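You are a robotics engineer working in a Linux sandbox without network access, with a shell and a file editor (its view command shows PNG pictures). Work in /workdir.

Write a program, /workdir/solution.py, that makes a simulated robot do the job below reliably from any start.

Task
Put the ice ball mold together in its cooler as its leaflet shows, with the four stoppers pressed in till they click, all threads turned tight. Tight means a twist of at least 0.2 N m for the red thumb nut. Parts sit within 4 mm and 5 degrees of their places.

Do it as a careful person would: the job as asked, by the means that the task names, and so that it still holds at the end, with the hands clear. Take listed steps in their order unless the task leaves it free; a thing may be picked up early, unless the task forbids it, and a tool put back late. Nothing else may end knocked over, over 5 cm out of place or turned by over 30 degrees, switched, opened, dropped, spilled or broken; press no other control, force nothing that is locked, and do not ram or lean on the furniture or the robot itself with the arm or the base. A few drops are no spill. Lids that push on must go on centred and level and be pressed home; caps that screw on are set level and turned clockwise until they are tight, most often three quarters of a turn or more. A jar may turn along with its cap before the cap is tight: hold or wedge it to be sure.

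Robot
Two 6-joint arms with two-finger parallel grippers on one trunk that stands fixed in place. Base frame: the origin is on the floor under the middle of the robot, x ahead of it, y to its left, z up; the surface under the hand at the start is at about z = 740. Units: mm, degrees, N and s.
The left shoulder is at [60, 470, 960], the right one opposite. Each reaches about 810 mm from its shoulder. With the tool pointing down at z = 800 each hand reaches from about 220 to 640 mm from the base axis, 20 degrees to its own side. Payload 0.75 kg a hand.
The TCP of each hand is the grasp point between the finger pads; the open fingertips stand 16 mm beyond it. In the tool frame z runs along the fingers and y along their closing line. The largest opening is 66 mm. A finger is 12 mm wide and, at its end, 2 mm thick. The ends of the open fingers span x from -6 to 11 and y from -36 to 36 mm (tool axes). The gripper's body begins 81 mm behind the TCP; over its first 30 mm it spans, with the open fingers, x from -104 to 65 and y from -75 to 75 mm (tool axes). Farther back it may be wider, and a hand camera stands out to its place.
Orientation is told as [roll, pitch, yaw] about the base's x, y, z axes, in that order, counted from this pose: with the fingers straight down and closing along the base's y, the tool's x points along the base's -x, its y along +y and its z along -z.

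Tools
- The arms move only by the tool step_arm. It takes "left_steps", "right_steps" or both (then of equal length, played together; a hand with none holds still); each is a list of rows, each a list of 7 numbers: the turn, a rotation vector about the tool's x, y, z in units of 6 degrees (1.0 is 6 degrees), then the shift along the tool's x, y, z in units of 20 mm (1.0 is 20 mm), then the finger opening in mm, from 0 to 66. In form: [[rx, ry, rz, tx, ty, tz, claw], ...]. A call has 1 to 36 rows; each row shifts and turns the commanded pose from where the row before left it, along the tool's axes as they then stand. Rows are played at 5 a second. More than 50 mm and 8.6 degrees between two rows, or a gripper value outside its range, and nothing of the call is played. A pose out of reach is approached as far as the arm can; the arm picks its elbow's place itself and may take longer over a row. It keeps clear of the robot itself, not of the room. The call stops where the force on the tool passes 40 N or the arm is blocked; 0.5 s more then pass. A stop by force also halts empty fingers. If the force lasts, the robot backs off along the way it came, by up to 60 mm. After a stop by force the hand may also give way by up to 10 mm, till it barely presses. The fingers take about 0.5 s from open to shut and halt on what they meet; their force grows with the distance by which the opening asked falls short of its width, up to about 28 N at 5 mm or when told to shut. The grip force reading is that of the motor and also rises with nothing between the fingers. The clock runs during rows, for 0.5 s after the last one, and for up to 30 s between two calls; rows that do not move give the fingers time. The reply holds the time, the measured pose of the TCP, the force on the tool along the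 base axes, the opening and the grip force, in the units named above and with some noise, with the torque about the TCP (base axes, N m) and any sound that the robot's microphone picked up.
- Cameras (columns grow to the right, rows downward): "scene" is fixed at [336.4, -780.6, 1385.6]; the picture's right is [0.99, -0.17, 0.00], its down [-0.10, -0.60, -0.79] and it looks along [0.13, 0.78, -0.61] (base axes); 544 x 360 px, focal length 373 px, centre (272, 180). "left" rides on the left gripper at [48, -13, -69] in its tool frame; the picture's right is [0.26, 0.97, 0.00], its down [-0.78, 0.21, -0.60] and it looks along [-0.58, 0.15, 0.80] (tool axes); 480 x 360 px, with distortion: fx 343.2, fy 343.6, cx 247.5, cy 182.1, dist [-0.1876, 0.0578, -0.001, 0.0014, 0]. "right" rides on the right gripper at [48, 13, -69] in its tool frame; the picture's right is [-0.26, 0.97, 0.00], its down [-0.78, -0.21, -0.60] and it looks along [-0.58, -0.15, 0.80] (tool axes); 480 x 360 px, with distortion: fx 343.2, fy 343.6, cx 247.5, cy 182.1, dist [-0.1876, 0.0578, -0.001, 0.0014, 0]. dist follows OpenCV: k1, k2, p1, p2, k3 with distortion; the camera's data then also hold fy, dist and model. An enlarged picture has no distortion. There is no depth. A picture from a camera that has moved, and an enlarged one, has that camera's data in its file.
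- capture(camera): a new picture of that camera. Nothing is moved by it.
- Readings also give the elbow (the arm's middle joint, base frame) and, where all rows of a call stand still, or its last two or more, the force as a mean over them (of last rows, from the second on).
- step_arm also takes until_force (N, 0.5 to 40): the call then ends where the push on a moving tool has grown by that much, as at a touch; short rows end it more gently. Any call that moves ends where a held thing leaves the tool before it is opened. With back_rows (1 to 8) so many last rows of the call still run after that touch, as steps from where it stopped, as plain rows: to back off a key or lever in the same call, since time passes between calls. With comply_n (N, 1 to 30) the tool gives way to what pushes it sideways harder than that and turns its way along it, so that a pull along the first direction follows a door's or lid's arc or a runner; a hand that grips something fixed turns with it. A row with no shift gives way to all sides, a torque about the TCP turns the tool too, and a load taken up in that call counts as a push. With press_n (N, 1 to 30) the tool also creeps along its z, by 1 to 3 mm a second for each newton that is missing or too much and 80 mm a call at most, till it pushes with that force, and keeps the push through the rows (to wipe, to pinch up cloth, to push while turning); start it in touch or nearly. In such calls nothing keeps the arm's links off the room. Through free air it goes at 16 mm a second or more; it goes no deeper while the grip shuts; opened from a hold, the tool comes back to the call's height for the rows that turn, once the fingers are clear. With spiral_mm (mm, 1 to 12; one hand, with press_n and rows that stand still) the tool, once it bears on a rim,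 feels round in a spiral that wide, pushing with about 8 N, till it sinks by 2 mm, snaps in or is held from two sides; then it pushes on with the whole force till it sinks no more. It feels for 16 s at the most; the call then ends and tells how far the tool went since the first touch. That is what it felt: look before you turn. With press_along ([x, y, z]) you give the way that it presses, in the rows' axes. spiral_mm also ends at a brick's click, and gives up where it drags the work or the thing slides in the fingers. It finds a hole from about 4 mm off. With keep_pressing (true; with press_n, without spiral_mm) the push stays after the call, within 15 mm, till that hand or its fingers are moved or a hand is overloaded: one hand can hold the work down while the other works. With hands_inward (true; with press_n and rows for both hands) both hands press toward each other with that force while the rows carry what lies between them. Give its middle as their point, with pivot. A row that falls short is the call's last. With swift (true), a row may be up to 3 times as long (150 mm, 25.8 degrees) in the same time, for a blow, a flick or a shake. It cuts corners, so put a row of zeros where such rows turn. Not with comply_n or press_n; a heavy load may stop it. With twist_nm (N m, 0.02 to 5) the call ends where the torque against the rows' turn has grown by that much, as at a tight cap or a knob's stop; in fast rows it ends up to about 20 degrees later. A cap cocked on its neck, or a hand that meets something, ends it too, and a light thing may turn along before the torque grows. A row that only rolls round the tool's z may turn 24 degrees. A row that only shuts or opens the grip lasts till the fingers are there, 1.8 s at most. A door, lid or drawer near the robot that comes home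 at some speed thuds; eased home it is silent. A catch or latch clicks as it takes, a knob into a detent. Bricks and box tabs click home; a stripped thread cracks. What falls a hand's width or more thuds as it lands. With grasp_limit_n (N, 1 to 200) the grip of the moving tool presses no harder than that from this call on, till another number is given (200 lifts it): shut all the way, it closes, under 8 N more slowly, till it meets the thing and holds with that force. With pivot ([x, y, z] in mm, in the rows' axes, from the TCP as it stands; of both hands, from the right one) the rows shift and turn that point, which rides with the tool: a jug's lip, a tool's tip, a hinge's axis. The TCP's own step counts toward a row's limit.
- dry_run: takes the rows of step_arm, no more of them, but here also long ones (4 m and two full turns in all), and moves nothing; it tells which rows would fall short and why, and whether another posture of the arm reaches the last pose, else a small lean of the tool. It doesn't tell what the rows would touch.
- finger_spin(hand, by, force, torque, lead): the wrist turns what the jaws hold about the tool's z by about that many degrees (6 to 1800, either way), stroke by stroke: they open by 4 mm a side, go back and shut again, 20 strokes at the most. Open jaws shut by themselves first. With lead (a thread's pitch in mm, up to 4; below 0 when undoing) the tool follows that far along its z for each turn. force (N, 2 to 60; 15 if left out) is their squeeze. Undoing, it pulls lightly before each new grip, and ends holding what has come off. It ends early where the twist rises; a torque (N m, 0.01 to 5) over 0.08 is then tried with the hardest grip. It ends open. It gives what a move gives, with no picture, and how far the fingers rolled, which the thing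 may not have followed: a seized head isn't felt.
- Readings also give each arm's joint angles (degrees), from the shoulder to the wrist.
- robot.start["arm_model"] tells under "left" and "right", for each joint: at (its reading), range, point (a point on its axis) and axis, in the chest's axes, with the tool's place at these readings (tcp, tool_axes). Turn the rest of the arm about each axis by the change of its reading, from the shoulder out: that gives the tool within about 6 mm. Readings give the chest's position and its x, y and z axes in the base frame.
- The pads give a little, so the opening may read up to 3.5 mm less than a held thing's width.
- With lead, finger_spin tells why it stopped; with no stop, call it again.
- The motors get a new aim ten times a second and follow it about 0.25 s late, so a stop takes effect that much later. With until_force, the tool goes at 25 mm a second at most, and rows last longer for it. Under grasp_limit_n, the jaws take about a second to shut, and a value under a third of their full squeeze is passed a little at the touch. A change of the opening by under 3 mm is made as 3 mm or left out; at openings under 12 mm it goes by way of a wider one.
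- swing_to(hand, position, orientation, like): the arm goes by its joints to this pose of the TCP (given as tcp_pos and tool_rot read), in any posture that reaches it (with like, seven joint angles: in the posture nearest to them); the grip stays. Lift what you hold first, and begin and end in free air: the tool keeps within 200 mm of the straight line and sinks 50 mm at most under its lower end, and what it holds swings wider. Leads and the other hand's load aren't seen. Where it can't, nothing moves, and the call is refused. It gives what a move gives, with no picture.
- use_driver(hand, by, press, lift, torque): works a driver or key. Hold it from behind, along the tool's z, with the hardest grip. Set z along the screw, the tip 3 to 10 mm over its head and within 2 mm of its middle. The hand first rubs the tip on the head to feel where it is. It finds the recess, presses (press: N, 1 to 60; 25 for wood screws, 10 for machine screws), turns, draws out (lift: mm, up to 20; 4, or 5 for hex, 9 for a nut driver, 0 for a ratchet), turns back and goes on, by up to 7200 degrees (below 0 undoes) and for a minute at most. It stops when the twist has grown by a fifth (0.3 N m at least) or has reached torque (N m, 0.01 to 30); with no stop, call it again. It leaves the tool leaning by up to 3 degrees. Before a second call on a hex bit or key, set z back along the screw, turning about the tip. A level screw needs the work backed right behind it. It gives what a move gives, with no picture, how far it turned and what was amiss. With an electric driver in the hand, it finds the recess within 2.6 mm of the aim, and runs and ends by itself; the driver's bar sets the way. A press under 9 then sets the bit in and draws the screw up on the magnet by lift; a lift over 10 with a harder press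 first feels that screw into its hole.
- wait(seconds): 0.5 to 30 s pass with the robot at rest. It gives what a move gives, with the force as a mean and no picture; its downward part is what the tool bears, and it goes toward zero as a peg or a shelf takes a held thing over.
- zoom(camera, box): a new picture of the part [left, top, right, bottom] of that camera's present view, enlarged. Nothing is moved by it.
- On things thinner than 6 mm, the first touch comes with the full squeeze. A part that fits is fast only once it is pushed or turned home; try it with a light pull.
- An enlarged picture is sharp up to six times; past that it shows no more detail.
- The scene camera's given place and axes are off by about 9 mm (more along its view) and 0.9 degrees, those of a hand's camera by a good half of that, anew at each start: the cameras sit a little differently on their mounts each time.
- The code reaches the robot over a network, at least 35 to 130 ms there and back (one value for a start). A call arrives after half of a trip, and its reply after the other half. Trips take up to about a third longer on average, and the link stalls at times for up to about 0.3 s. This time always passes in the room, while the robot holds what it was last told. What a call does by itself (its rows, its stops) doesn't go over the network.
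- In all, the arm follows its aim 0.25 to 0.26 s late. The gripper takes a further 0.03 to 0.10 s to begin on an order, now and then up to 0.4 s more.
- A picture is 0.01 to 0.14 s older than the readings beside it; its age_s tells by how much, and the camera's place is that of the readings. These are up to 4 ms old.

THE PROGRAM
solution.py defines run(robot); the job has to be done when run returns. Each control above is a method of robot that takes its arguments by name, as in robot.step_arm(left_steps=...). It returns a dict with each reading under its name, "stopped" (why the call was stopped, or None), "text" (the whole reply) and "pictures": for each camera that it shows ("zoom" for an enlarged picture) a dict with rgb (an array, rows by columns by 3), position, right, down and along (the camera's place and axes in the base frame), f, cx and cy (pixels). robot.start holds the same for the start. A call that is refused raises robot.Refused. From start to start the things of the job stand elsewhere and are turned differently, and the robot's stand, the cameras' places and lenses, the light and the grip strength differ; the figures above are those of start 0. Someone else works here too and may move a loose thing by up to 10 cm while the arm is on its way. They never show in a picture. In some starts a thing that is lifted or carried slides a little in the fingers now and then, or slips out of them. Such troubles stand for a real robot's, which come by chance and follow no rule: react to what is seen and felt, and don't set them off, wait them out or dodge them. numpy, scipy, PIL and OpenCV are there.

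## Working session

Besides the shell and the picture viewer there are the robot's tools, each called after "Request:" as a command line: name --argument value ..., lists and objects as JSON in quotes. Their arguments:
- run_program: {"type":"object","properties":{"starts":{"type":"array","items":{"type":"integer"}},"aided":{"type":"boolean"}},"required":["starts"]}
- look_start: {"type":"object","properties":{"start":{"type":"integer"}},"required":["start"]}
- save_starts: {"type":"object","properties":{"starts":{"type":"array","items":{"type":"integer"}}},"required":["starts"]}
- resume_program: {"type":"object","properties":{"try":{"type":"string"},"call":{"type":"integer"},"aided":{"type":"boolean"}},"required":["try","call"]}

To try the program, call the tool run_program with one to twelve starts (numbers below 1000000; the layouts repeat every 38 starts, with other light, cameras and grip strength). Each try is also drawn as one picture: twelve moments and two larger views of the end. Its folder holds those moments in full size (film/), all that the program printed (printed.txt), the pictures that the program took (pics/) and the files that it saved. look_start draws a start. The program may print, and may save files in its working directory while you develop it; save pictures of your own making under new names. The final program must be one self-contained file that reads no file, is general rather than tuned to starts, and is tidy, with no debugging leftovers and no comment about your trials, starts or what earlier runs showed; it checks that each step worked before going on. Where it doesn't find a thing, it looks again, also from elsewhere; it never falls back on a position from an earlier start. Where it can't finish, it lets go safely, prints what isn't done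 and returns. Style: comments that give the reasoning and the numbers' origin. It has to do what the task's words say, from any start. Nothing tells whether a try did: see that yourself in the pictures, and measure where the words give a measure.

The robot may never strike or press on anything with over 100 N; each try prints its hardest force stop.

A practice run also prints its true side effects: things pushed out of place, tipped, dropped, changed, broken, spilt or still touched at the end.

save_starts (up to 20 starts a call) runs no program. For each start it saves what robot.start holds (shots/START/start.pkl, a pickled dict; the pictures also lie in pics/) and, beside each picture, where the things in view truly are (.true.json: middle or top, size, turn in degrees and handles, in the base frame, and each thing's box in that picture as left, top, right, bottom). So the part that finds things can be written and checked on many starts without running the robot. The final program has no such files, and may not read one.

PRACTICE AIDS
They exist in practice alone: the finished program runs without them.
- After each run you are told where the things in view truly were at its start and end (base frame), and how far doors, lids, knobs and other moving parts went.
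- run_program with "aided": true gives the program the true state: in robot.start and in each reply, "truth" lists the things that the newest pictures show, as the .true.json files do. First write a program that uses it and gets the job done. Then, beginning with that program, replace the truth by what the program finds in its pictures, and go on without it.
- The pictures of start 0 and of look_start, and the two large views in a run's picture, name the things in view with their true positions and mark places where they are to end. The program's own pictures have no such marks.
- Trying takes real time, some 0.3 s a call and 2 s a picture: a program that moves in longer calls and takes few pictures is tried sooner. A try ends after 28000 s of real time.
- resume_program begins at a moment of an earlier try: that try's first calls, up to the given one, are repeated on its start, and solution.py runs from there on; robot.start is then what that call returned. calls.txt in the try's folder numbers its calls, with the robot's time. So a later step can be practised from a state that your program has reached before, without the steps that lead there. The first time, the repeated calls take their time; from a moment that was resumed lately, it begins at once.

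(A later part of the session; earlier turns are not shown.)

```bash
cd /workdir/dev && cat src/40_view.py
```

```text
# ----------------------------------------------------------------------------
# Pictures. Colour tells roughly where a thing is; its edges tell exactly.
# ----------------------------------------------------------------------------


def ramp(value, none, full):
    return np.clip((value - none) / (full - none), 0, 1)


class View:
    """One picture without distortion. Points are given in the camera's axes."""

    def __init__(self, picture):
        self.f = picture["f"]
        self.centre = np.array([picture["cx"], picture["cy"]]) - 0.5
        self.image = cv2.GaussianBlur(np.asarray(picture["rgb"], np.float32), (0, 0), 0.7)
        self.size = np.array(self.image.shape[1::-1])
        self.clear = np.zeros(self.image.shape[:2], np.uint8)
        self.clear[4:-4, 4:-4] = 1
        self.clear[max(int(self.centre[1] + 0.44 * self.f), 0):] = 0   # the camera's own housing

    def project(self, points):
        return self.f * points[..., :2] / np.maximum(points[..., 2:], 1.0) + self.centre

    def cover(self, points, margin):
        """Blanks out what a convex body hides, and `margin` pixels round it."""
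        points = points[points[:, 2] > 5]
        if len(points) > 2:
            hull = cv2.convexHull(np.clip(self.project(points), -2e4, 2e4).astype(np.int32))
            cv2.fillConvexPoly(self.clear, hull, 0)
            cv2.polylines(self.clear, [hull], True, 0, 2 * int(margin) + 1)

    @staticmethod
    def sample(layer, pixels, how=cv2.INTER_LINEAR):
        grid = np.clip(pixels, -2e4, 2e4).astype(np.float32)
        if grid.ndim == 3:
            return cv2.remap(layer, grid, None, how, borderMode=cv2.BORDER_REPLICATE)
        return View.sample(layer, grid[None], how)[0] if len(grid) else layer[0, :0]

    @cached_property
    def colours(self):
        """For each colour, how much each pixel looks like it (0 to 1).

        The limits are log ratios to green, which shade and exposure leave alone. They lie
        midway between the kit's colours and the wood's, which is at about 0.27 and -0.32.
        """
        log = np.log(cv2.GaussianBlur(self.image, (0, 0), 0.7) + 8)
        light, red, blue = log[..., 1], log[..., 0] - log[..., 1], log[..., 2] - log[..., 1]
        warm = red - blue
        wood = (abs(red - 0.27) < 0.2) & (abs(blue + 0.34) < 0.2) & (warm > 0.3) & (light > 4.3)
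        enough = wood.mean() > 0.05
        bright = light - (np.median(light[wood]) if enough else 5.0)
        wood_warm = np.clip(np.median(warm[wood]), 0.48, 0.75) if enough else 0.7
        neutral = ramp(warm - wood_warm, -0.22, -0.34) * ramp(red, -0.2, -0.1)
        teal = ramp(red, -0.04, -0.14) * ramp(blue, -0.2, -0.1) * ramp(blue, 0.26, 0.18)
        return {"teal": teal,
                "blue": ramp(red, -0.1, -0.2) * ramp(blue, 0.14, 0.24),
                "red": ramp(red, 0.38, 0.52) * ramp(red + blue, 0.15, 0.35),
                "orange": (ramp(warm + 0.3 * ramp(self.image[..., 0], 235, 252), 0.85, 1.1)
                           * ramp(red + blue, 0.3, 0.1) * ramp(bright + red, -0.9, -0.5)),
                "white": neutral * ramp(bright, -0.3, 0.05),
                "grey": neutral * ramp(bright, -0.7, -0.4) * ramp(bright, 0.55, 0.25),
                "black": ramp(warm, 0.6, 0.4) * ramp(red, -0.2, -0.1) * ramp(bright, -0.05, -0.35),
                "wood": np.float32((abs(red - 0.22) < 0.24) & (abs(blue + 0.34) < 0.26) & (warm > 0.2))}

    @cached_property
    def grain(self):
        """Edge directions as doubled angles, so that light-to-dark and dark-to-light agree."""
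        dx, dy = (cv2.Sobel(self.image, -1, *order) / 8 for order in ((1, 0), (0, 1)))
        xx, yy, xy = (np.einsum("ijk,ijk->ij", a, b) for a, b in ((dx, dx), (dy, dy), (dx, dy)))
        weight = self.clear / (xx + yy + 100)
        return cv2.GaussianBlur(np.dstack([(xx - yy) * weight, 2 * xy * weight]), (0, 0), 2)

    def best_shift(self, pixels, normals, colour, reach):
        """The shift within reach that lays an outline on edges with the colour just inside."""
        keep = np.linspace(0, len(pixels) - 1, min(len(pixels), 80)).astype(int)
        pixels, normals = pixels[keep], normals[keep]
        steps = np.linspace(-reach, reach, 2 * min(int(reach / 2) + 1, 20) + 1)
        shifts = np.dstack(np.meshgrid(steps, steps)).reshape(-1, 2)
        moved = pixels + shifts[:, None]
        nx, ny = normals.T
        score = np.einsum("ijk,kj->i", self.sample(self.grain, moved), [nx * nx - ny * ny, 2 * nx * ny])
        inside, outside = (self.sample(self.colours[colour], moved + d * normals) for d in (-3, 3))
        score += 0.1 * ((inside - outside) * self.sample(self.clear, moved)).sum(axis=1)
        return shifts[np.argmax(score / len(pixels) - 0.02 * (norm(shifts, axis=1) / reach) ** 2)]

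    def edges_across(self, pixels, normals, reach):
        """The four strongest edges within reach along each normal: offsets and weights."""
        steps = np.arange(-reach - 1, reach + 1.01, 0.5)
        lines = pixels[:, None] + steps[:, None] * normals[:, None]
        along = normals[:, None, ::-1] * (1, -1)
        profile = sum(self.sample(self.image, lines + a * along, cv2.INTER_CUBIC)
                      for a in (-1.5, 0, 1.5)) / 3
        slope = norm(profile[:, 2:] - profile[:, :-2], axis=2)
        before, here, after = slope[:, :-2], slope[:, 1:-1], slope[:, 2:]
        peak = (here > before) & (here >= after)
        offset = steps[2:-2] + peak * (before - after) / np.minimum(before - 2 * here + after, -1e-6) / 4
        # A slope of 5 grey levels a pixel is about twice the cameras' grain.
        weight = peak * here ** 2 / (here ** 2 + 25) * here / (slope.max(1, keepdims=True) + 1e-6)
        best = np.argsort(-weight, axis=1)[:, :4]
        return np.take_along_axis(offset, best, 1), np.take_along_axis(weight, best, 1)


# The part of the table that the hands can get at, as spans of x and y.
WORKSPACE = ((230, 800), (-650, 650))


def likely_places(glance, kind, ground):
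    """Poses, best first, where a picture shows a kind's colour in the shape of its footprint.

    The colour is laid onto the levels of the body's bottom and top: only the footprint has it
    on both.
    """
    view, cell = glance.view, min(kind.radius / 4, 4.0)
    xs, ys = (np.arange(low, high, cell) for low, high in WORKSPACE)
    layer = view.clear * (view.colours[kind.colour] - 0.5)
    levels = [np.mean(kind.levels)] if kind in SMALL_PARTS else kind.levels
    carved = np.min([view.sample(layer, glance.grid(xs, ys, ground + z)) for z in levels], axis=0)
    yaws = np.arange(0, 180 if kind.body.longer else 90, 6) if kind.period else [0]
    scores = np.array([cv2.filter2D(carved, -1, footprint(kind, yaw, cell),
                                    borderType=cv2.BORDER_CONSTANT) for yaw in yaws])
    best, places = scores.max(axis=0), []
    while best.max() > (0.1 if kind in SMALL_PARTS else 0.3) and len(places) < 2 * KIT[kind] + 1:
        i, j = np.unravel_index(best.argmax(), best.shape)
        places.append(pose((xs[i], ys[j], ground), UP * yaws[scores[:, i, j].argmax()]))
        cv2.circle(best, (int(j), int(i)), int(1.6 * kind.radius / cell), 0, -1)
    return places


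def likely_board(glances, kind, near):
    """A board's pose within 60 mm of a point, roughly square to the table.

    It is only a little lighter than the table, so its rim is summed over all pictures.
    """
    cell, half = 2.0, int(kind.shape.reach / 2)
    xs, ys = (centre + cell * np.arange(-half - 30, half + 31) for centre in near[:2])
    total = count = 0.0
    for glance in glances:
        view, pixels = glance.view, glance.grid(xs, ys, TABLE + BOARD)
        bare = cv2.erode(view.sample(view.clear * view.colours["wood"], pixels), np.ones((5, 5)))
        light = np.log(view.sample(view.image, pixels)[..., 1] + 8)
        total, count = total + bare * np.tanh(np.array(np.gradient(light)) / 0.06), count + bare
    slopes, yaws, scores = np.float32(total / (count + 1)), np.arange(80, 100.1, 0.5), []
    x, y = np.mgrid[-half:half + 1, -half:half + 1] * cell
    for yaw in yaws:
        beyond = kind.body.radius_of(apply(rot_z(-yaw), np.dstack([x, y, 0 * x]))) - kind.radius
        rim = np.float32(np.gradient(ramp(beyond, 1, -1)))
        scores.append(sum(cv2.matchTemplate(a, b, cv2.TM_CCORR) for a, b in zip(slopes, rim)))
    k, i, j = np.unravel_index(np.argmax(scores), np.shape(scores))
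    return pose((xs[i + half], ys[j + half], TABLE), UP * yaws[k])


@lru_cache(maxsize=None)
def footprint(kind, yaw, cell):
    """A filter that gives the mean over a footprint less the mean over a band round it."""
    n = int((kind.shape.reach + 16) / cell) if kind.period else int(kind.radius / cell) + 3
    x, y = np.mgrid[-n:n + 1, -n:n + 1] * cell
    points = apply(rot_z(-yaw), np.dstack([x, y, 0 * x]))
    beyond = kind.body.radius_of(points) - kind.radius
    inside, band = beyond <= 0, beyond <= 3 * cell
    for sweep in kind.shape.sweeps:
        if sweep.bore:
            inside &= sweep.distance(points) < 0
    band &= ~inside
    inside &= beyond > -40
    return (inside / inside.sum() - band / band.sum()).astype(np.float32)


class Sighting:
    """A solid's pose before the camera, found by laying its edges on those of the picture.

    `spread` is the covariance of the guess, and `others` are the solids that may hide this
    one. Afterwards `share` is how much of the outline is in view and `extent` the same in
    pixels, `support` how much of that lies on edges, `fill` how much of it has the colour
    inside, and `information` the inverse covariance that the picture alone gives to `step`,
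    the way from the guess to `pose`.
    """

    def __init__(self, view, shape, colour, guess, spread, others=(), within=np.inf,
                 first_reach=12):
        self.view, self.shape, self.colour, self.others = view, shape, colour, others
        self.pose, self.step, self.information = guess, np.zeros(6), np.zeros((6, 6))
        self.extent = self.share = self.support = self.fill = self.surprise = 0.0
        self.searched = False
        if not self._choose_edges():
            return
        pixels, normals, J = self._lay_out()
        reach = 3 * np.sqrt(np.mean(np.sum(J @ spread * J, axis=1)))
        scale = view.f / norm(apply(guess, shape.middle))
        if reach > max(6, 3 * scale):
            self.searched = True
            middle = np.repeat([apply(guess, shape.point[self.index].mean(axis=0))], 2, axis=0)
            M = self._jacobian(middle, np.eye(2))
            gain = spread @ M.T @ np.linalg.inv(M @ spread @ M.T + np.eye(2))
            self.step = gain @ view.best_shift(pixels[self.outline], normals[self.outline],
                                               colour, min(reach, 90, within * scale))
            reach = 2 * np.sqrt(np.mean(np.sum(J @ (spread - gain @ M @ spread) * J, axis=1)))
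        # The models are true to about 0.25 mm, and an edge is found to about 0.6 pixels.
        self.blur = max(0.6, 0.25 * scale)
        stiffness = np.linalg.inv(spread)
        reach = np.clip(reach, 5 * self.blur, max(first_reach, 15 * self.blur))
        for reach in np.geomspace(reach, 3 * self.blur, 2 + int(reach / self.blur / 7)):
            self.pose = nudged(guess, self.step)
            if norm(difference(self.pose, self.chosen_at)) > 3 and not self._choose_edges():
                return
            self._improve(stiffness, reach)
        self.pose = nudged(guess, self.step)
        self.surprise = self.step @ stiffness @ self.step
        self._judge()

    def _choose_edges(self):
        """Spreads points over the edges that are in view; tells whether there are enough."""
        view, shape, T = self.view, self.shape, self.pose
        eye = inv(T)[:3, 3]
        index, outline = shape.facing(eye)
        points = apply(T, shape.point[index])
        sideways = norm(np.cross(shape.direction[index], unit(shape.point[index] - eye)), axis=1)
        run = np.cumsum(shape.length[index] * sideways * view.f / norm(points, axis=1))
        shown = view.sample(view.clear, view.project(points)) * (points[:, 2] > 20) > 0
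        spacing = max(2.5, np.diff(run, prepend=0)[shown].sum() / 250, run[-1] / 800)
        keep = np.flatnonzero(np.diff(run // spacing, prepend=0))
        keep = keep[~shape.hides(shape.point[index[keep]] + 0.5 * shape.outward[index[keep]], eye)]
        whole = outline[keep].sum()
        keep = keep[shown[keep]]
        for other, back in self.others:
            if len(keep):
                keep = keep[~other.hides(apply(back, points[keep] - 2 * unit(points[keep])), back[:3, 3])]
        self.index, self.outline, self.spacing, self.chosen_at = index[keep], outline[keep], spacing, T
        self.share = self.outline.sum() / whole if self.outline.sum() >= 10 else 0.0
        self.extent = self.share * whole * spacing
        return self.share > 0

    def _jacobian(self, points, normals):
        """How far each point's picture moves along its normal for a step of the pose."""
        slant = -np.sum(normals * points[:, :2], axis=1) / points[:, 2]
        shift = self.view.f / points[:, 2:] * np.column_stack([normals, slant])
        return np.hstack([shift, np.cross(points - self.pose[:3, 3], shift) * RAD])

    def _lay_out(self):
        points = apply(self.pose, self.shape.point[self.index])
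        pixels = self.view.project(points)
        along, out = (self.view.project(points + 0.1 * way[self.index] @ self.pose[:3, :3].T) - pixels
                      for way in (self.shape.direction, self.shape.outward))
        normals = unit(along)[:, ::-1] * (1, -1)
        normals[np.sum(normals * out, axis=1) < 0] *= -1
        return pixels, normals, self._jacobian(points, normals)

    def _improve(self, stiffness, reach):
        """Least squares in which each point's pull is shared out among the edges near it."""
        pixels, normals, J = self._lay_out()
        offsets, weights = self.view.edges_across(pixels, normals, reach)
        if reach > 4 * self.blur:
            inside = pixels[:, None] + (offsets[..., None] - 2.5) * normals[:, None]
            coloured = self.view.sample(self.view.colours[self.colour], inside)
            weights *= np.where(self.outline[:, None], 0.3 + 0.7 * coloured, 0.4)
        else:
            # Where the model's edges run close together, a picture's edge is the nearer one's.
            apart = pixels - pixels[:, None]
            across = np.einsum("ijk,ik->ij", apart, normals)
            beside = ((np.square(apart).sum(axis=2) - across ** 2 < (0.7 * self.spacing) ** 2)
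                      & (abs(normals @ normals.T) > 0.9))
            for side in (1, -1):
                nearest = np.where(beside & (side * across > 0.8), side * across, 99).min(axis=1)
                weights *= ramp(nearest[:, None] / 2 - side * offsets, -0.3, 0.3)
        offsets += (J @ self.step)[:, None]
        for width in np.geomspace(reach / 2, max(reach / 5, self.blur), 6):
            miss = offsets - (J @ self.step)[:, None]
            pull = weights * np.exp(-0.5 * (miss / width) ** 2)
            # Neighbouring points err together, so about four of them count as one.
            pull /= (pull.sum(axis=1, keepdims=True) + 0.1) * 4 * width * self.blur
            self.information = J.T @ (J * pull.sum(axis=1, keepdims=True))
            self.step = self.step + np.linalg.solve(
                self.information + stiffness, J.T @ (pull * miss).sum(axis=1) - stiffness @ self.step)

    def _judge(self):
        view = self.view
        pixels, normals, _ = self._lay_out()
        offsets, weights = view.edges_across(pixels, normals, 3 * self.blur)
        self.match = (weights * np.exp(-0.5 * (offsets / (1.5 * self.blur)) ** 2)).max(axis=1)
        # An outline that has the thing itself behind it may not show at all.
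        eye = inv(self.pose)[:3, 3]
        beside = (self.shape.point + self.shape.outward)[self.index]
        backed = self.shape.hides(beside + 200 * unit(beside - eye), eye)
        counts = self.outline * np.where(backed, 0.1, 1)
        self.support = np.average(self.match, weights=counts)
        inside = pixels - (2 + self.blur) * normals
        self.fill = np.average(view.sample(view.colours[self.colour], inside), weights=counts)

    def merit(self):
        """How much edge and colour this pose explains, to compare it with others of the same solid."""
        if not self.share:
            return -np.inf
        view = self.view
        corners = view.project(apply(self.pose, self.shape.point[::7]))
        low, high = corners.min(axis=0), corners.max(axis=0)
        pixels = low + (high - low) * (np.mgrid[:24, :24].reshape(2, -1).T + 0.5) / 24
        far = 2000 * np.column_stack([(pixels - view.centre) / view.f, np.ones(len(pixels))])
        back = inv(self.pose)
        pixels = pixels[self.shape.hides(apply(back, far), back[:3, 3])]
        area = np.sum((2 * view.sample(view.colours[self.colour], pixels) - 1)
                      * view.sample(view.clear, pixels)) * np.prod(high - low) / 24 ** 2
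        return np.sum(self.match - 0.4) * self.spacing + 8 * np.sqrt(max(area, 0))
```

```bash
cd /workdir/dev && cat src/50_world.py
```

```text
# ----------------------------------------------------------------------------
# What is where. The hands lie several degrees off their readings, while the
# parts fit to under a millimetre. So one Kalman filter estimates the arms'
# errors together with the poses of all things, and every picture feeds it.
# ----------------------------------------------------------------------------

# An arm's errors, as standard deviations in mm and degrees. Holding both stands' x and the
# left one's y at their given values pins the frame down.
ARM_ERRORS = np.array([[0, 7, 5, 0.5, 0.5, 1.5],          # the stand's pose
                       [0, 1, 1, 3, 2, 2.5],              # the joints' zeros
                       [0, 0.06, 0.06, 0.5, 0.5, 0],      # bending for each N m of weight
                       [6, 3, 8, 0.7, 0.7, 0.5],          # the camera on its mount
                       [0.3, 0.3, 0.3, 0.08, 0.08, 0.08]])  # the rest, which changes with posture
MOUNT, REST = 3, 4

# How a part may shift between the pads, and the cooler under a touch.
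SLIDE = np.array([1.5, 0.3, 1.5, 1.5, 4.0, 1.0])
NUDGE = np.array([0.7, 0.7, 0.0, 0.0, 0.0, 0.4])


def nominal_mount(hand):
    s = SIDE[hand]
    along = unit(np.array([-0.5765, 0.153 * s, 0.8026]))
    down = unit(np.cross(along, (0.2563 * s, 0.9666, 0)))
    return frame(np.cross(down, along), down, along, (48.4, -12.3 * s, -70.0))


class Thing:
    """One part. `pose` is None until it is found, and in the tool's axes while it is held."""

    def __init__(self, kind, slot):
        self.kind, self.shape, self.slot = kind, kind.shape, slot
        self.pose = self.holder = None
        self.seated = self.covered = self.seen = False
        self.may_have_tipped = kind in SMALL_PARTS
        self.misses = 0

    def __repr__(self):
        return self.kind.name

    @property
    def lost(self):
        return self.pose is None or self.misses >= 3


class World:
    """The estimates and their joint covariance. Methods that return a pose and a matrix give
    with the latter the pose's step for a change of the estimates."""

    def __init__(self):
        self.joints, self.gap = {}, {}
        self.forget()

    def forget(self):
        self.errors = {hand: np.zeros_like(ARM_ERRORS) for hand in SIDE}
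        self.slots = dict(zip(SIDE, np.arange(2 * ARM_ERRORS.size).reshape(2, -1, 6)))
        kinds = [kind for kind, count in KIT.items() for _ in range(count)]
        self.things = [Thing(kind, 2 * ARM_ERRORS.size + 6 * k + np.arange(6))
                       for k, kind in enumerate(kinds)]
        self.cov = np.diag(np.r_[ARM_ERRORS.ravel(), ARM_ERRORS.ravel(), np.zeros(6 * len(kinds))] ** 2)
        self.cov[1, 1] = 0
        self.rear = self.right_end = None

    def all(self, *kinds):
        return [thing for thing in self.things if thing.kind in kinds]

    def known(self):
        return [thing for thing in self.things if thing.pose is not None]

    def stack(self):
        """The cooler and all that is seated in it."""
        return self.all(COOLER) + [thing for thing in self.things if thing.seated]

    def covers(self, thing, point):
        """Whether a point lies over a thing's footprint."""
        return thing.kind.body.radius_of(apply(inv(self.where(thing)), point)) < thing.kind.radius

    def ground(self, point):
        return TABLE + BOARD * any(self.covers(board, point) for board in self.all(*BOARDS))

    def room(self, points, apart_from):
        """How near some points come to the things and the furniture, up to 20 mm."""
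        x, y, z = (points - UP * TABLE).T
        if self.rear is None:
            # Before the first look, the tallest part could be anywhere.
            nearest = min(20, z.min() - BOARD - HOOD.shape.height - 10)
        else:
            # The leaflet leans back behind the kit, and other people's things lie to its right.
            leaflet = np.maximum(self.rear + 0.4 * z - x, z - 250)
            clutter = np.maximum(y - self.right_end, z - 70)
            nearest = min(20, z.min(), x.min() - TRUNK_FRONT, leaflet.min(), clutter.min())
        low, high = points.min(axis=0), points.max(axis=0)
        for thing in self.known():
            T = self.where(thing)
            middle = apply(T, thing.shape.middle)
            if thing not in apart_from and norm(middle - np.clip(middle, low, high)) < thing.shape.reach + nearest:
                near = points[np.square(points - middle).sum(axis=1) < (thing.shape.reach + 20) ** 2]
                nearest = thing.shape.distance(apply(inv(T), near)).min(initial=nearest)
        return nearest

    def room_from_hand(self, points, hand):
        """The same for a hand, less the 30 mm at which the robot begins to steer clear by itself."""
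        local = apply(inv(self.tool(hand)), points[::3])
        if norm(local, axis=1).min() > 280:
            return 20
        return min(norm(local - np.clip(local, skin.min(axis=0), skin.max(axis=0)), axis=1).min()
                   for skin in (finger_skin(WIDE_OPEN, 1), finger_skin(WIDE_OPEN, -1), *HAND_BODY)) - 30

    # -- the model

    def tool_model(self, hand, q):
        stand, zeros, bending, _, rest = self.errors[hand]
        torques = weight_torques(q, *forward(hand, q))
        T, J = forward(hand, q + zeros + bending * torques)
        T = nudged(nudged(pose(SHOULDER[hand]), stand) @ pose(-SHOULDER[hand]) @ T, rest)
        D = np.zeros((6, len(self.cov)))
        D[:, self.slots[hand].ravel()] = np.hstack(
            [carried(T[:3, 3] - SHOULDER[hand]), J, J * torques, np.zeros((6, 6)), np.eye(6)])
        return T, D

    def tool(self, hand):
        return self.tool_model(hand, self.joints[hand])[0]

    def joints_for(self, hand, T):
        """The joint readings at which the tool truly has this pose."""
        stand, zeros, bending, _, rest = self.errors[hand]
        T = pose(SHOULDER[hand]) @ inv(nudged(pose(SHOULDER[hand]), stand)) @ nudged(T, -rest)
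        q = inverse(hand, T) - zeros
        return q - bending * weight_torques(q, *forward(hand, q))

    def mount(self, hand):
        return nudged(nominal_mount(hand), self.errors[hand][MOUNT])

    def _riding(self, hand, local, slot):
        T, D = self.tool_model(hand, self.joints[hand])
        D = carried(T[:3, :3] @ local[:3, 3]) @ D
        D[:, slot] = turned(T)
        return T @ local, D

    def camera_model(self, hand):
        return self._riding(hand, self.mount(hand), self.slots[hand][MOUNT])

    def thing_model(self, thing):
        if thing.holder:
            return self._riding(thing.holder, thing.pose, thing.slot)
        return thing.pose, np.eye(6, len(self.cov), thing.slot[0])

    def where(self, thing):
        return self.thing_model(thing)[0] if thing.holder else thing.pose

    def middle(self, thing):
        return apply(self.where(thing), thing.shape.middle)

    # -- what makes the estimates less sure

    def note(self, hand, q):
        """Takes new joint readings. The unexplained rest fades over some 15 degrees of travel."""
        travel = np.abs(q - self.joints.get(hand, q)).max()
        self.joints[hand] = q
        kept, slot = np.exp(-travel / 15 - 0.03 * (travel > 0.1)), self.slots[hand][REST]
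        self.errors[hand][REST] *= kept
        self.cov[slot] *= kept
        self.cov[:, slot] *= kept
        self.cov[slot, slot] += (1 - kept ** 2) * ARM_ERRORS[REST] ** 2

    def put(self, thing, T, doubt, holder=None):
        """Forgets what was known of a thing's pose for this one, with these standard deviations."""
        thing.pose, thing.holder, thing.misses = T, holder, 0
        self.cov[thing.slot] = self.cov[:, thing.slot] = 0
        self.shake([thing], doubt)

    def shake(self, things, doubt):
        """Allows that these things have moved as one, about the first of them or the pads."""
        centre = PADS if things[0].holder else things[0].pose[:3, 3]
        G = np.zeros((len(self.cov), 6))
        for thing in things:
            G[thing.slot] = carried(thing.pose[:3, 3] - centre) * doubt
        self.cov += G @ G.T

    def jostle(self, scale=1.0):
        """Allows for a touch: the cooler slides on the table, the carrier in the cooler, and
        each part a little in its seat."""
        stack = self.stack()
        self.shake(stack, scale * NUDGE)
        if stack[2:]:
            self.shake(stack[2:], NUDGE)
        for thing in stack[3:]:
            self.shake([thing], 0.3 * NUDGE)

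    # -- what makes them surer

    def absorb(self, sighting, D, spread):
        self._update(sighting.step, sighting.information, D, spread)

    def assume(self, thing, T, doubt, on=None):
        """Takes a pose that a thing must have, on the table or on another, as if it were measured."""
        D, H = self.thing_model(thing)[1], np.diag(1 / np.square(doubt))
        if on:
            D = D - carried(T[:3, 3] - on.pose[:3, 3]) @ self.thing_model(on)[1]
        spread = D @ self.cov @ D.T + 1e-6 * np.eye(6)
        step = np.linalg.solve(np.linalg.inv(spread) + H, H @ difference(T, thing.pose))
        self._update(step, H, D, spread)

    def _update(self, step, H, D, spread):
        """The Kalman update, in a form that allows for directions that a picture can't tell."""
        shared = self.cov @ D.T
        change = shared @ np.linalg.solve(spread, step)
        self.cov -= shared @ np.linalg.solve(np.eye(6) + H @ spread, H) @ shared.T
        self.cov = (self.cov + self.cov.T) / 2
        for hand, slots in self.slots.items():
            self.errors[hand] += change[slots]
        for thing in self.known():
            thing.pose = nudged(thing.pose, change[thing.slot])

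    def find_fingers(self, hand, pictures):
        """Ties a camera to its open fingertips, which alone stay sharp in the mean of some pictures.

        The camera is least sure along its own view, so the fit starts from several distances.
        """
        view = View(dict(pictures[0], rgb=np.mean([picture["rgb"] for picture in pictures], axis=0)))
        fingers, mount = FingerEdges(self.gap[hand]), self.mount(hand)
        D = np.zeros((6, len(self.cov)))
        D[:, self.slots[hand][MOUNT]] = -turned(inv(mount)) @ carried(-mount[:3, 3])
        spread = D @ self.cov @ D.T + np.diag([0.05, 0.05, 0.1, 0.15, 0.2, 0.1]) ** 2
        best = max((Sighting(view, fingers, "black", raised(inv(mount), farther), spread, first_reach=16)
                    for farther in range(-28, 29, 4)), key=lambda sighting: sighting.support)
        best.step = difference(best.pose, inv(mount))
        self.absorb(best, D, spread)


class Glance:
    """Brings the world up to date with one picture of a hand's camera."""

    def __init__(self, world, hand, picture):
        self.world, self.hand, self.view = world, hand, View(picture)
        self.joints = dict(world.joints)
        self.recall()
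        for other in SIDE:
            T, gap = inv(self.camera) @ world.tool(other), round(world.gap[other])
            body = () if other == hand else HAND_BODY
            for skin in (finger_skin(gap, 1), finger_skin(gap, -1)) + body:
                self.view.cover(apply(T, skin), self.view.f * (0.012 if other == hand else 0.005))
        for thing in world.things:
            thing.seen = False

    def recall(self):
        """Sets the world's arms as they stood for this picture."""
        for hand, q in self.joints.items():
            self.world.note(hand, q)
        self.camera, self.camera_D = self.world.camera_model(self.hand)

    def sight(self, thing, within=np.inf):
        """Fits a thing near its estimate; returns what World.absorb takes."""
        world, back = self.world, inv(self.camera)
        T, D = world.thing_model(thing)
        D = turned(back) @ (D - carried(T[:3, 3] - self.camera[:3, 3]) @ self.camera_D)
        middle = apply(back @ T, thing.shape.middle)
        # An outline that is off all round, by the model or by glare, misleads about the
        # distance and the tilt: the more so, the smaller the thing.
        off = 0.1 + 0.2 * norm(middle) / self.view.f
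        floor = np.diag([off] * 3 + [1.5 * off / thing.kind.radius / RAD] * 3) ** 2
        floor[:3, :3] += np.outer(middle, middle) * (off / thing.kind.radius) ** 2
        to_origin = carried((back @ T)[:3, 3] - middle)
        spread = D @ world.cov @ D.T + to_origin @ floor @ to_origin.T
        others = []
        for other in world.known():
            U = back @ world.where(other)
            centre = apply(U, other.shape.middle)
            if (other is not thing and other.kind not in BOARDS
                    and norm(np.cross(centre, unit(middle))) < other.shape.reach + thing.shape.reach):
                others.append((other.shape, inv(U)))
        return Sighting(self.view, thing.shape, thing.kind.colour, back @ T, spread, others, within), D, spread

    def _accept(self, thing, found):
        self.world.absorb(*found)
        self.camera, self.camera_D = self.world.camera_model(self.hand)
        thing.seen, thing.misses = True, 0

    def grid(self, xs, ys, z):
        """The pixels that show a level grid of points."""
        back = inv(self.camera)
        return self.view.project(apply(back, UP * z) + xs[:, None, None] * back[:3, 0]
                                 + ys[:, None] * back[:3, 1])

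    def size_of(self, kind, point):
        """The radius in pixels of such a thing at that point."""
        return self.view.f * kind.radius / norm(point - self.camera[:3, 3])

    def in_frame(self, thing):
        middle = apply(inv(self.camera), self.world.middle(thing))
        edge = self.view.size / 2 + 1.3 * self.view.f * thing.shape.reach / max(middle[2], 1)
        return middle[2] > 0 and (abs(self.view.project(middle) - self.view.size / 2) < edge).all()

    def may_show(self, thing):
        return (thing.kind in PARTS and not thing.covered and self.in_frame(thing)
                and self.size_of(thing.kind, self.world.middle(thing)) > 13)

    def track(self, thing):
        """Refines a known thing. One that is well in view but not found there earns a miss.

        Returns whether it was found, or None if the picture can't tell.
        """
        if not self.may_show(thing):
            return None
        found = self.sight(thing)
        sighting = found[0]
        plenty = sighting.share > 0.35 or sighting.extent > 500
        if sighting.searched:
            good = plenty and sighting.support > 0.6 and sighting.fill > 0.3
        else:
            good = ((sighting.share > 0.08 or sighting.extent > 120)
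                    and sighting.support > (0.5 if sighting.fill > 0.3 else 0.6))
        if good and sighting.surprise < 25:
            self._accept(thing, found)
            return True
        if plenty:
            thing.misses += 3 if sighting.fill < 0.2 and sighting.support < 0.45 else 1
            return False
        return None

    def track_all(self):
        """The surest fits go first: they pin the camera down, so that no other takes a wrong edge."""
        first = {thing: self.sight(thing)[0] for thing in self.world.known() if self.may_show(thing)}
        sureness = {thing: fit.support - fit.surprise / 100 + 0.1 * np.log(min(fit.extent, 500))
                    for thing, fit in first.items() if fit.share}
        for thing in sorted(sureness, key=sureness.get, reverse=True):
            self.track(thing)

    def identify(self, thing, place):
        """Tries every way that a thing can lie at a place, and keeps the best if it is good."""
        world, kind, tries = self.world, thing.kind, []
        before = thing.pose, thing.misses, world.cov.copy()
        tilt = 7 if thing.may_have_tipped or not kind.period else 1.5
        doubt = (30, 30, 4, tilt, tilt, 15)
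        eye, bulk = self.camera[:3, 3], UP * np.mean(kind.levels)
        ray = apply(place, bulk) - eye
        if world.rear:
            place = raised(place, world.ground(place[:3, 3]) - place[2, 3])
        for tip, height in (rest for rest in kind.rests if rest[0] < 45 or thing.may_have_tipped):
            for yaw in (range(0, 360, 30 if tip == 90 else 60) if 0 < tip < 180
                        else (0, 90) if kind in (PAN, CARRIER) else (0,)):
                T = raised(place, height) @ rot_z(yaw) @ rot_y(tip)
                centre = apply(T, bulk)
                T[:3, 3] += eye + ray * (centre - eye)[2] / ray[2] - centre
                world.put(thing, T, doubt)
                tries.append((T, self.sight(thing, within=6 + kind.radius / 8)))
        T, found = max(tries, key=lambda one: one[1][0].merit() * (1.06 if lean_of(one[0]) < 1 else 1))
        best = found[0]
        good = best.support + best.fill / 2 > 1.05 and best.fill > 0.35 and best.share > 0.55 and best.surprise < 25
        if good:
            world.put(thing, T, doubt)
            self._accept(thing, found)
        else:
            thing.pose, thing.misses, world.cov = before
        return good

    def unexplained(self, kind):
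        """Lost things of a kind, each with a place of its colour where nothing is known to be."""
        world = self.world
        if not any(thing.lost for thing in world.all(kind)):
            return
        for place in likely_places(self, kind, TABLE if kind is COOLER else TABLE + BOARD):
            def away(thing):
                return 200 if thing.pose is None else norm((world.middle(thing) - place[:3, 3])[:2])

            lost = [thing for thing in world.all(kind) if thing.lost and not thing.holder]
            taken = any(away(other) < 0.7 * (other.kind.radius + kind.radius)
                        or (other.kind.period and world.covers(other, place[:3, 3]))
                        for other in world.all(*PARTS) if not other.lost)
            # Farther back there are only the leaflet's drawings of the parts.
            if lost and not taken and place[0, 3] < (world.rear or np.inf) + 45:
                yield min(lost, key=away), place

    def search(self, *kinds):
        for kind in kinds:
            for thing, place in self.unexplained(kind):
                self.identify(thing, place)
```

```bash
cd /workdir/dev && cat src/60_arm.py src/70_survey.py
```

```text
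# ----------------------------------------------------------------------------
# Moving. Poses are true ones; the world's model turns them into joint readings.
# ----------------------------------------------------------------------------

# The soft joints sag by so many degrees for each N m of weight, and friction holds them until
# the aim leads by a dead band that grows with the weight.
SAG = np.array([0, 0.16, 0.12, 0.3, 0.3, 0])
DEAD_BAND = np.array([0.22, 0.2, 0.15, 0.1, 0.12, 0.2])
DEAD_BAND_PER_NM = 0.08

# From the shoulder to the wrist, with the elbow still bent by about 20 degrees.
LONGEST_REACH = 597.0


class Setback(Exception):
    """A step went wrong in a way that a new look and another attempt may mend."""


def read_joints(reply, hand):
    """Joint angles finer than their 0.1 degree readings, by weighing in the TCP's reading."""
    s = -SIDE[hand]
    q = np.delete(reply[hand + "_joint angles"], 2) * (s, 1, 1, s, 1, s)
    turn = Rotation.from_euler("xyz", reply[hand + "_tool_rot"], degrees=True).as_rotvec() / RAD
    T, J = forward(hand, q)
    miss = difference(pose(reply[hand + "_tcp_pos"], turn) @ FINGERS_DOWN, T)
    weighted = J.T / np.repeat([0.1, 0.05], 3) ** 2
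    return q + np.linalg.solve(weighted @ J + np.eye(6) / 0.03 ** 2, weighted @ miss)


def between(A, B, stride):
    """Poses on the straight way from A (left out) to B, at most `stride` mm or 6 degrees apart."""
    step = difference(B, A)
    count = int(max(norm(step[:3]) / stride, norm(step[3:]) / 6)) + 1
    return [nudged(A, step * (k + 1) / count) for k in range(count)]


class Arm:
    """One arm with its gripper and camera."""

    def __init__(self, robot, world, hand):
        self.robot, self.world, self.hand = robot, world, hand
        self.lens = {key: robot.start["pictures"][hand][key] for key in ("f", "cx", "cy", "dist")}
        self.opening, self.bias, self.load = WIDE_OPEN, np.zeros(6), None
        self.other = None
        self._read(robot.start)
        self._guess_aim()

    @property
    def pose(self):
        return self.world.tool(self.hand)

    @property
    def joints(self):
        return self.world.joints[self.hand]

    @property
    def gap(self):
        return self.world.gap[self.hand]

    # -- talking to the robot

    def _read(self, reply):
        self.reply = reply
        for hand in SIDE:
            self.world.note(hand, read_joints(reply, hand))
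            self.world.gap[hand] = reply[hand + "_finger_gap"]

    def _aim_for(self, q, motion=0.0, push=0.0):
        """The pose to command so that the joints, moving that way, come to rest at q while the
        fingertips push down with so many newtons."""
        T, J = forward(self.hand, q)
        torques = weight_torques(q, T, J) + 1e-3 * push * (carried(FINGERTIP * T[:3, 2]) @ J)[2] / RAD
        friction = (DEAD_BAND + DEAD_BAND_PER_NM * abs(torques)) * np.tanh(motion / 0.1)
        return forward(self.hand, q - SAG * torques + friction + self.bias)[0]

    def _guess_aim(self):
        """Rows count from the commanded pose, which isn't told after the robot has changed it."""
        self.aim, self.aim_known = self._aim_for(self.joints), False

    def _fix_aim(self):
        """Only swing_to sets the commanded pose outright. For use in free air."""
        self.bias[:] = 0
        aim = self._aim_for(self.joints)
        turn = Rotation.from_matrix((aim @ inv(FINGERS_DOWN))[:3, :3]).as_euler("xyz", degrees=True)
        try:
            self._read(self.robot.swing_to(hand=self.hand, position=aim[:3, 3].tolist(),
                                           orientation=turn.tolist(),
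                                           like=list(self.reply[self.hand + "_joint angles"])))
            self.aim, self.aim_known = aim, not self.reply["stopped"]
        except self.robot.Refused:
            pass

    def play(self, path, rest=0, push=0.0, **options):
        """Moves through a list of joint readings, then holds still for `rest` rows."""
        rows = []
        for k, (before, q) in enumerate(zip([self.joints] + path, path)):
            aim = self._aim_for(q, q - before, push * (k + 1) / len(path))
            step = difference(aim, self.aim)
            for T in [aim] if norm(step[:3]) < 48 and norm(step[3:]) < 8.4 else between(self.aim, aim, 40):
                row = inv(self.aim) @ T
                rows.append(np.r_[rotvec_of(row) / 6, row[:3, 3] / 20, self.opening].tolist())
                self.aim = T
        rows += [[0, 0, 0, 0, 0, 0, self.opening]] * rest
        for first in range(0, len(rows), 36):
            self._read(self.robot.step_arm(**{self.hand + "_steps": rows[first:first + 36]}, **options))
            if self.reply["stopped"]:
                self._guess_aim()
                raise Setback(f"the {self.hand} arm stopped: {self.reply['stopped']}")

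    def grip(self, opening, force=200):
        self.opening = float(opening)
        self.play([], rest=3 if force == 200 else 6, grasp_limit_n=force)

    def picture(self, at=None, width=None):
        """A picture without distortion, enlarged to about `width` mm round a point if given."""
        size = np.array([480.0, 360.0])
        low, part = np.zeros(2), 1.0
        if at is not None:
            point = apply(inv(self.world.camera_model(self.hand)[0]), at)
            ray = np.clip(point[:2] / max(point[2], 1), -1, 1)
            k1, k2 = self.lens["dist"][:2]
            pixel = (self.lens["f"] * ray * (1 + k1 * (ray @ ray) + k2 * (ray @ ray) ** 2)
                     + (self.lens["cx"], self.lens["cy"]))
            part = np.clip(self.lens["f"] * width / norm(point) / size[1], 1 / 6, 1)
            low = np.clip(pixel - part * size / 2, 0, (1 - part) * size)
        reply = self.robot.zoom(camera=self.hand, box=np.r_[low, low + part * size].round(1).tolist())
        return reply["pictures"]["zoom"]

    def look(self, at=None, width=None):
        glance = Glance(self.world, self.hand, self.picture(at, width))
        glance.track_all()
        return glance

    # -- what the arm can do

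    def stretch(self, T):
        """The distance from the shoulder to the wrist at a tool pose."""
        return norm(wrist_of(self.hand, T) - self.world.errors[self.hand][0, :3])

    def strain(self, T):
        """A cost that is small well inside the joints' ranges, and infinite outside."""
        stretch = self.stretch(T)
        if stretch > LONGEST_REACH:
            return np.inf
        q = inverse(self.hand, T) - self.world.errors[self.hand][1]
        # With the wrist nearly straight, its two roll joints would whirl.
        if (q < JOINT_LOW + 5).any() or (q > JOINT_HIGH - 5).any() or q[4] < 15 or abs(q[3]) > 85:
            return np.inf
        return (max(stretch - 560, 0) ** 2 / 25 ** 2 + (q[3] / 45) ** 2
                + max(35 - q[4], 0) ** 2 / 12 ** 2 + max(abs(q[5]) - 150, 0) ** 2 / 15 ** 2)

    def pulled_in(self, T):
        """The pose, drawn level toward the shoulder as far as it takes to reach it."""
        inward = pose(-3 * unit(wrist_of(self.hand, T) * (1, 1, 0)))
        for _ in range(100):
            if self.stretch(T) <= LONGEST_REACH:
                break
            T = inward @ T
        return T

    def skin(self, T, gap, loaded):
        """Points on the hand, and on its load, at a tool pose."""
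        skins = [finger_skin(round(gap), 1), finger_skin(round(gap), -1), *HAND_BODY]
        if loaded and self.load:
            skins.append(apply(self.load.pose, self.load.shape.point[::7]))
        return apply(T, np.vstack(skins))

    def room(self, T):
        """The clearance of the hand and its load at a tool pose, up to 20 mm."""
        points = self.skin(T, max(self.gap, self.opening), True)
        return min(self.world.room(points, (self.load,)), self.world.room_from_hand(points, self.other.hand))

    # -- going places

    def glide(self, T, stride=8.0, rest=1, push=0.0):
        """Goes straight to a pose, `stride` mm to the row."""
        self.play([self.world.joints_for(self.hand, U) for U in between(self.pose, T, stride)], rest, push)

    def learn(self, T):
        """Takes what is missing to this pose for lasting: all of a large miss, less of a small one."""
        miss = self.world.joints_for(self.hand, T) - self.joints
        self.bias = np.clip(self.bias + 0.8 * miss - 0.45 * np.clip(miss, -0.3, 0.3), -4, 4)

    def settle(self, T, within=0.6, point=(0, 0, FINGERTIP), tries=8):
        """Corrects until a point of the tool is that near its place sideways.

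        Each move scatters by about half a millimetre, so the last tenths take a few tries.
        """
        for k in range(tries):
            miss = apply(self.pose, point) - apply(T, point)
            turn = norm(difference(self.pose, T)[3:])
            if max(norm(miss[:2]), abs(miss[2]) / 2.5, turn) < within * (1 + k / tries):
                break
            self.learn(T)
            self.glide(T, rest=0)
        if norm(difference(self.pose, T)) > 4 + within:
            raise Setback(f"the {self.hand} hand doesn't get to its place")

    def _way(self, start, goal, height):
        """Joint readings that lead up to a height, across by the joints, and down to the goal."""
        up, down = ([self.world.joints_for(self.hand, self.pulled_in(U))
                     for U in [T] + between(T, raised(T, max(height - T[2, 3], 0)), 18)]
                    for T in (start, goal))
        swing = down[-1] - up[-1]
        speeds = np.abs([forward(self.hand, q)[1] @ swing for q in (up[-1], down[-1])]).max(axis=0)
        count = int(max(norm(speeds[:3]) / 26, norm(speeds[3:]) / 7)) + 1
        return up[1:] + [up[-1] + swing * k / count for k in range(1, count)] + down[::-1]

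    def travel(self, goal):
        """Goes to a pose by the lowest way that is clear, so that nothing could fall far."""
        start = self.pose
        ends = [(T[:3, 3], self.room(T)) for T in (start, goal)]
        best = (-np.inf, None)
        for rise in (0, 15, 30, 50, 75, 100, 130, 165, 200, 250):
            path = self._way(start, goal, min(start[2, 3], goal[2, 3]) + rise)
            spare = np.inf
            for q in path:
                T = self.world.tool_model(self.hand, q)[0]
                needed = min([14] + [room - 1 + 0.1 * norm(T[:2, 3] - end[:2]) for end, room in ends])
                spare = min(spare, self.room(T) - needed)
                if spare < best[0]:
                    break
            best = max(best, (spare, path), key=lambda one: one[0])
            if spare >= 0:
                break
        if best[0] < -9:
            raise Setback(f"the {self.hand} arm finds no clear way")
        if not self.aim_known and ends[0][1] > 12:
            self._fix_aim()
        self.play(best[1], rest=2)
        if not self.aim_known and ends[1][1] > 12:
            self._fix_aim()

    def park(self):
        """Waits out of the other arm's way, high over its own end of the table."""
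        T = tool_pose((330, 480 * SIDE[self.hand], TABLE + 280), 0)
        if norm(self.pose[:3, 3] - T[:3, 3]) > 60:
            self.travel(T)

    def give_way(self, point):
        if norm((self.pose[:3, 3] - point)[:2]) < 400:
            self.park()

    def viewpoints(self, target, distance, slant=20, roll=None):
        """Poses, best first, that show a point above the fingers, `slant` degrees from overhead."""
        roll = self.joints[5] if roll is None else roll
        ahead = self.world.mount(self.hand) @ rot_x(14)
        options = []
        for lean, turn in product(range(-30, 51, 10), range(-160, 161, 20)):
            T = tool_pose((0, 0, 0), bearing(self.hand, target), lean, turn)
            T[:3, 3] = target - apply(T @ ahead, UP * distance)
            cost = (self.strain(T) + ((180 - lean_of(T @ ahead) - slant) / 12) ** 2
                    + ((turn - roll) / 60) ** 2)
            options.append((cost, T))
        for cost, T in sorted(options, key=lambda one: one[0]):
            if cost < np.inf and self.room(T) > 18:
                yield T

    def view(self, target, distance, slant=20, roll=None):
        """Brings the camera to bear on a point; tells whether it could."""
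        T = next(self.viewpoints(np.asarray(target, float), distance, slant, roll), None)
        if T is not None:
            self.travel(T)
        return T is not None


# ----------------------------------------------------------------------------
# Finding things.
# ----------------------------------------------------------------------------

# Points of the table, with y counted toward the arm's own side, and the hand's roll for each.
# The rolls differ widely because that tells the joints' errors from the camera's.
FIRST_VIEWS = (((480, 330), 0), ((480, 100), -70), ((420, 200), -150), ((560, 300), -60),
               ((500, -60), 0), ((440, 130), 80), ((480, 300), 150), ((560, 120), 40))
SEARCH_VIEWS = ((560, 350), (400, 350), (560, 150), (380, 120), (600, 520), (380, 540), (640, 0),
                (300, -20), (680, 300), (290, 300))

# The stoppers' wooden sockets, fixed on the small board: behind its middle, and to the left.
SOCKETS_AT = ((80, 111), (80, 69), (80, 27), (80, -15))


class Survey:
    """Looks over the table with the hands' cameras."""

    def __init__(self, world, arms):
        self.world, self.arms = world, arms

    def first_look(self):
        """Learns the arms' errors and where the parts are."""
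        world, shots = self.world, []
        for arm in sorted(self.arms, key=lambda one: -SIDE[one.hand] * one.pose[1, 3]):
            arm.park()
        for distance in (390, 440, 360):
            for arm in self.arms:
                for (x, y), roll in FIRST_VIEWS:
                    s = SIDE[arm.hand]
                    if arm.view((x, s * y, TABLE), distance, roll=s * roll):
                        shots.append((arm.hand, arm.picture(), dict(world.joints)))
                arm.park()
            joints = dict(world.joints)
            # One early mismatch can spoil all that follows; another order then mends that.
            agreed = any(self._digest(shots[k:] + shots[:k]) > 0.85 for k in (1, 9, 4, 12))
            for hand, q in joints.items():
                world.note(hand, q)
            if agreed:
                return
            world.forget()
        raise Setback("the kit isn't to be made out")

    def _digest(self, shots):
        """Builds the world anew from pictures; returns how well they agree with it (0 to 1)."""
        world, glances, outcomes = self.world, [], {hand: [] for hand in SIDE}
        world.forget()
        for hand in SIDE:
            world.find_fingers(hand, [picture for which, picture, _ in shots if which == hand])
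        for hand, picture, joints in shots:
            world.joints = dict(joints)
            glances.append(Glance(world, hand, picture))
        # Parts that have twins come second, once the arms are known well enough to tell them apart.
        for kinds in (LARGE_PARTS, MOLD_HALVES):
            for glance in glances:
                glance.recall()
                outcomes[glance.hand] += [glance.track(thing) for thing in world.all(*kinds)
                                          if thing.pose is not None]
                glance.search(*kinds)
        for thing in world.all(PAN, CARRIER):
            self._tell_way_round(thing, glances)
        if sum(thing.lost for thing in world.all(*LARGE_PARTS, *MOLD_HALVES)) > 1:
            return 0.0
        self._furnish(glances)
        return min(found.count(True) / (found.count(True) + found.count(False) + 1)
                   for found in outcomes.values())

    def _tell_way_round(self, thing, glances):
        """Only a faint tab or thin rods tell a square part's x from its y, so all pictures vote."""
        if thing.lost:
            return
        poses, votes = (thing.pose, thing.pose @ rot_z(90)), np.zeros(2)
        for glance, k in product(glances, (0, 1)):
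            glance.recall()
            thing.pose = poses[k]
            votes[k] += max(glance.sight(thing)[0].merit(), 0)
        thing.pose = poses[votes.argmax()]

    def _furnish(self, glances):
        """Adds the boards under the parts and what stands about, and levels the frame by them."""
        world = self.world
        for glance in glances:
            glance.recall()
        for board, kinds in zip(world.all(*BOARDS), (MOLD_HALVES, LARGE_PARTS[1:])):
            parts = [thing for thing in world.all(*kinds) if not thing.lost]
            near = np.mean([thing.pose[:3, 3] for thing in parts], axis=0)
            near[0] += 40 * (board.kind is SMALL_BOARD)   # its third row lies behind these two
            world.put(board, likely_board(glances, board.kind, near), np.zeros(6))
        for socket, at in zip(world.all(SOCKET), SOCKETS_AT):
            world.put(socket, world.all(SMALL_BOARD)[0].pose @ rot_z(-90) @ pose((*at, BOARD)),
                      (2, 2, 0.7, 0.3, 0.3, 1))
        for thing in world.all(*PARTS):
            if not thing.lost:
                grounds = {world.ground(point) for point in apply(thing.pose, thing.shape.point[::97])}
                if len(grounds) == 1 and abs(thing.pose[2, 3] - min(grounds)) < 4:
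                    T = pose((*thing.pose[:2, 3], min(grounds)), UP * heading(thing.pose[:, 0]))
                    world.assume(thing, T, (99, 99, 0.4, 0.3, 0.3, 99))
        outlines = np.vstack([apply(thing.pose, thing.shape.point) for thing in world.known()
                              if not thing.lost])
        world.rear, world.right_end = outlines[:, 0].max() + 15, outlines[:, 1].min() - 15

    def scan(self, arm, *kinds):
        """Looks for lost things from where the arm is. Small ones take an enlarged picture."""
        glance = arm.look()
        for kind in kinds:
            for thing, place in glance.unexplained(kind):
                point = apply(place, UP * np.mean(kind.levels))
                closer = arm.look(point, 80) if glance.size_of(kind, point) < 16 else glance
                closer.identify(thing, place)

    def find(self, kinds, enough, near=None):
        """Looks from one place after another until enough() holds; tells whether it does."""
        views = [(arm, np.array([x, SIDE[arm.hand] * y, TABLE]), roll)
                 for roll in (0, 90) for arm in self.arms for x, y in SEARCH_VIEWS]
        if near is not None:
            arm = min(self.arms, key=lambda one: norm(SHOULDER[one.hand] - near))
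            views = ([(arm, near, roll) for roll in (None, 70, -70)]
                     + sorted(views, key=lambda view: norm(view[1] - near) + 2 * view[2]))
        for arm, point, roll in views:
            if enough():
                return True
            arm.other.give_way(point)
            if arm.view(point, 300 + max(kind.radius for kind in kinds), roll=roll):
                self.scan(arm, *kinds)
        return enough()
```

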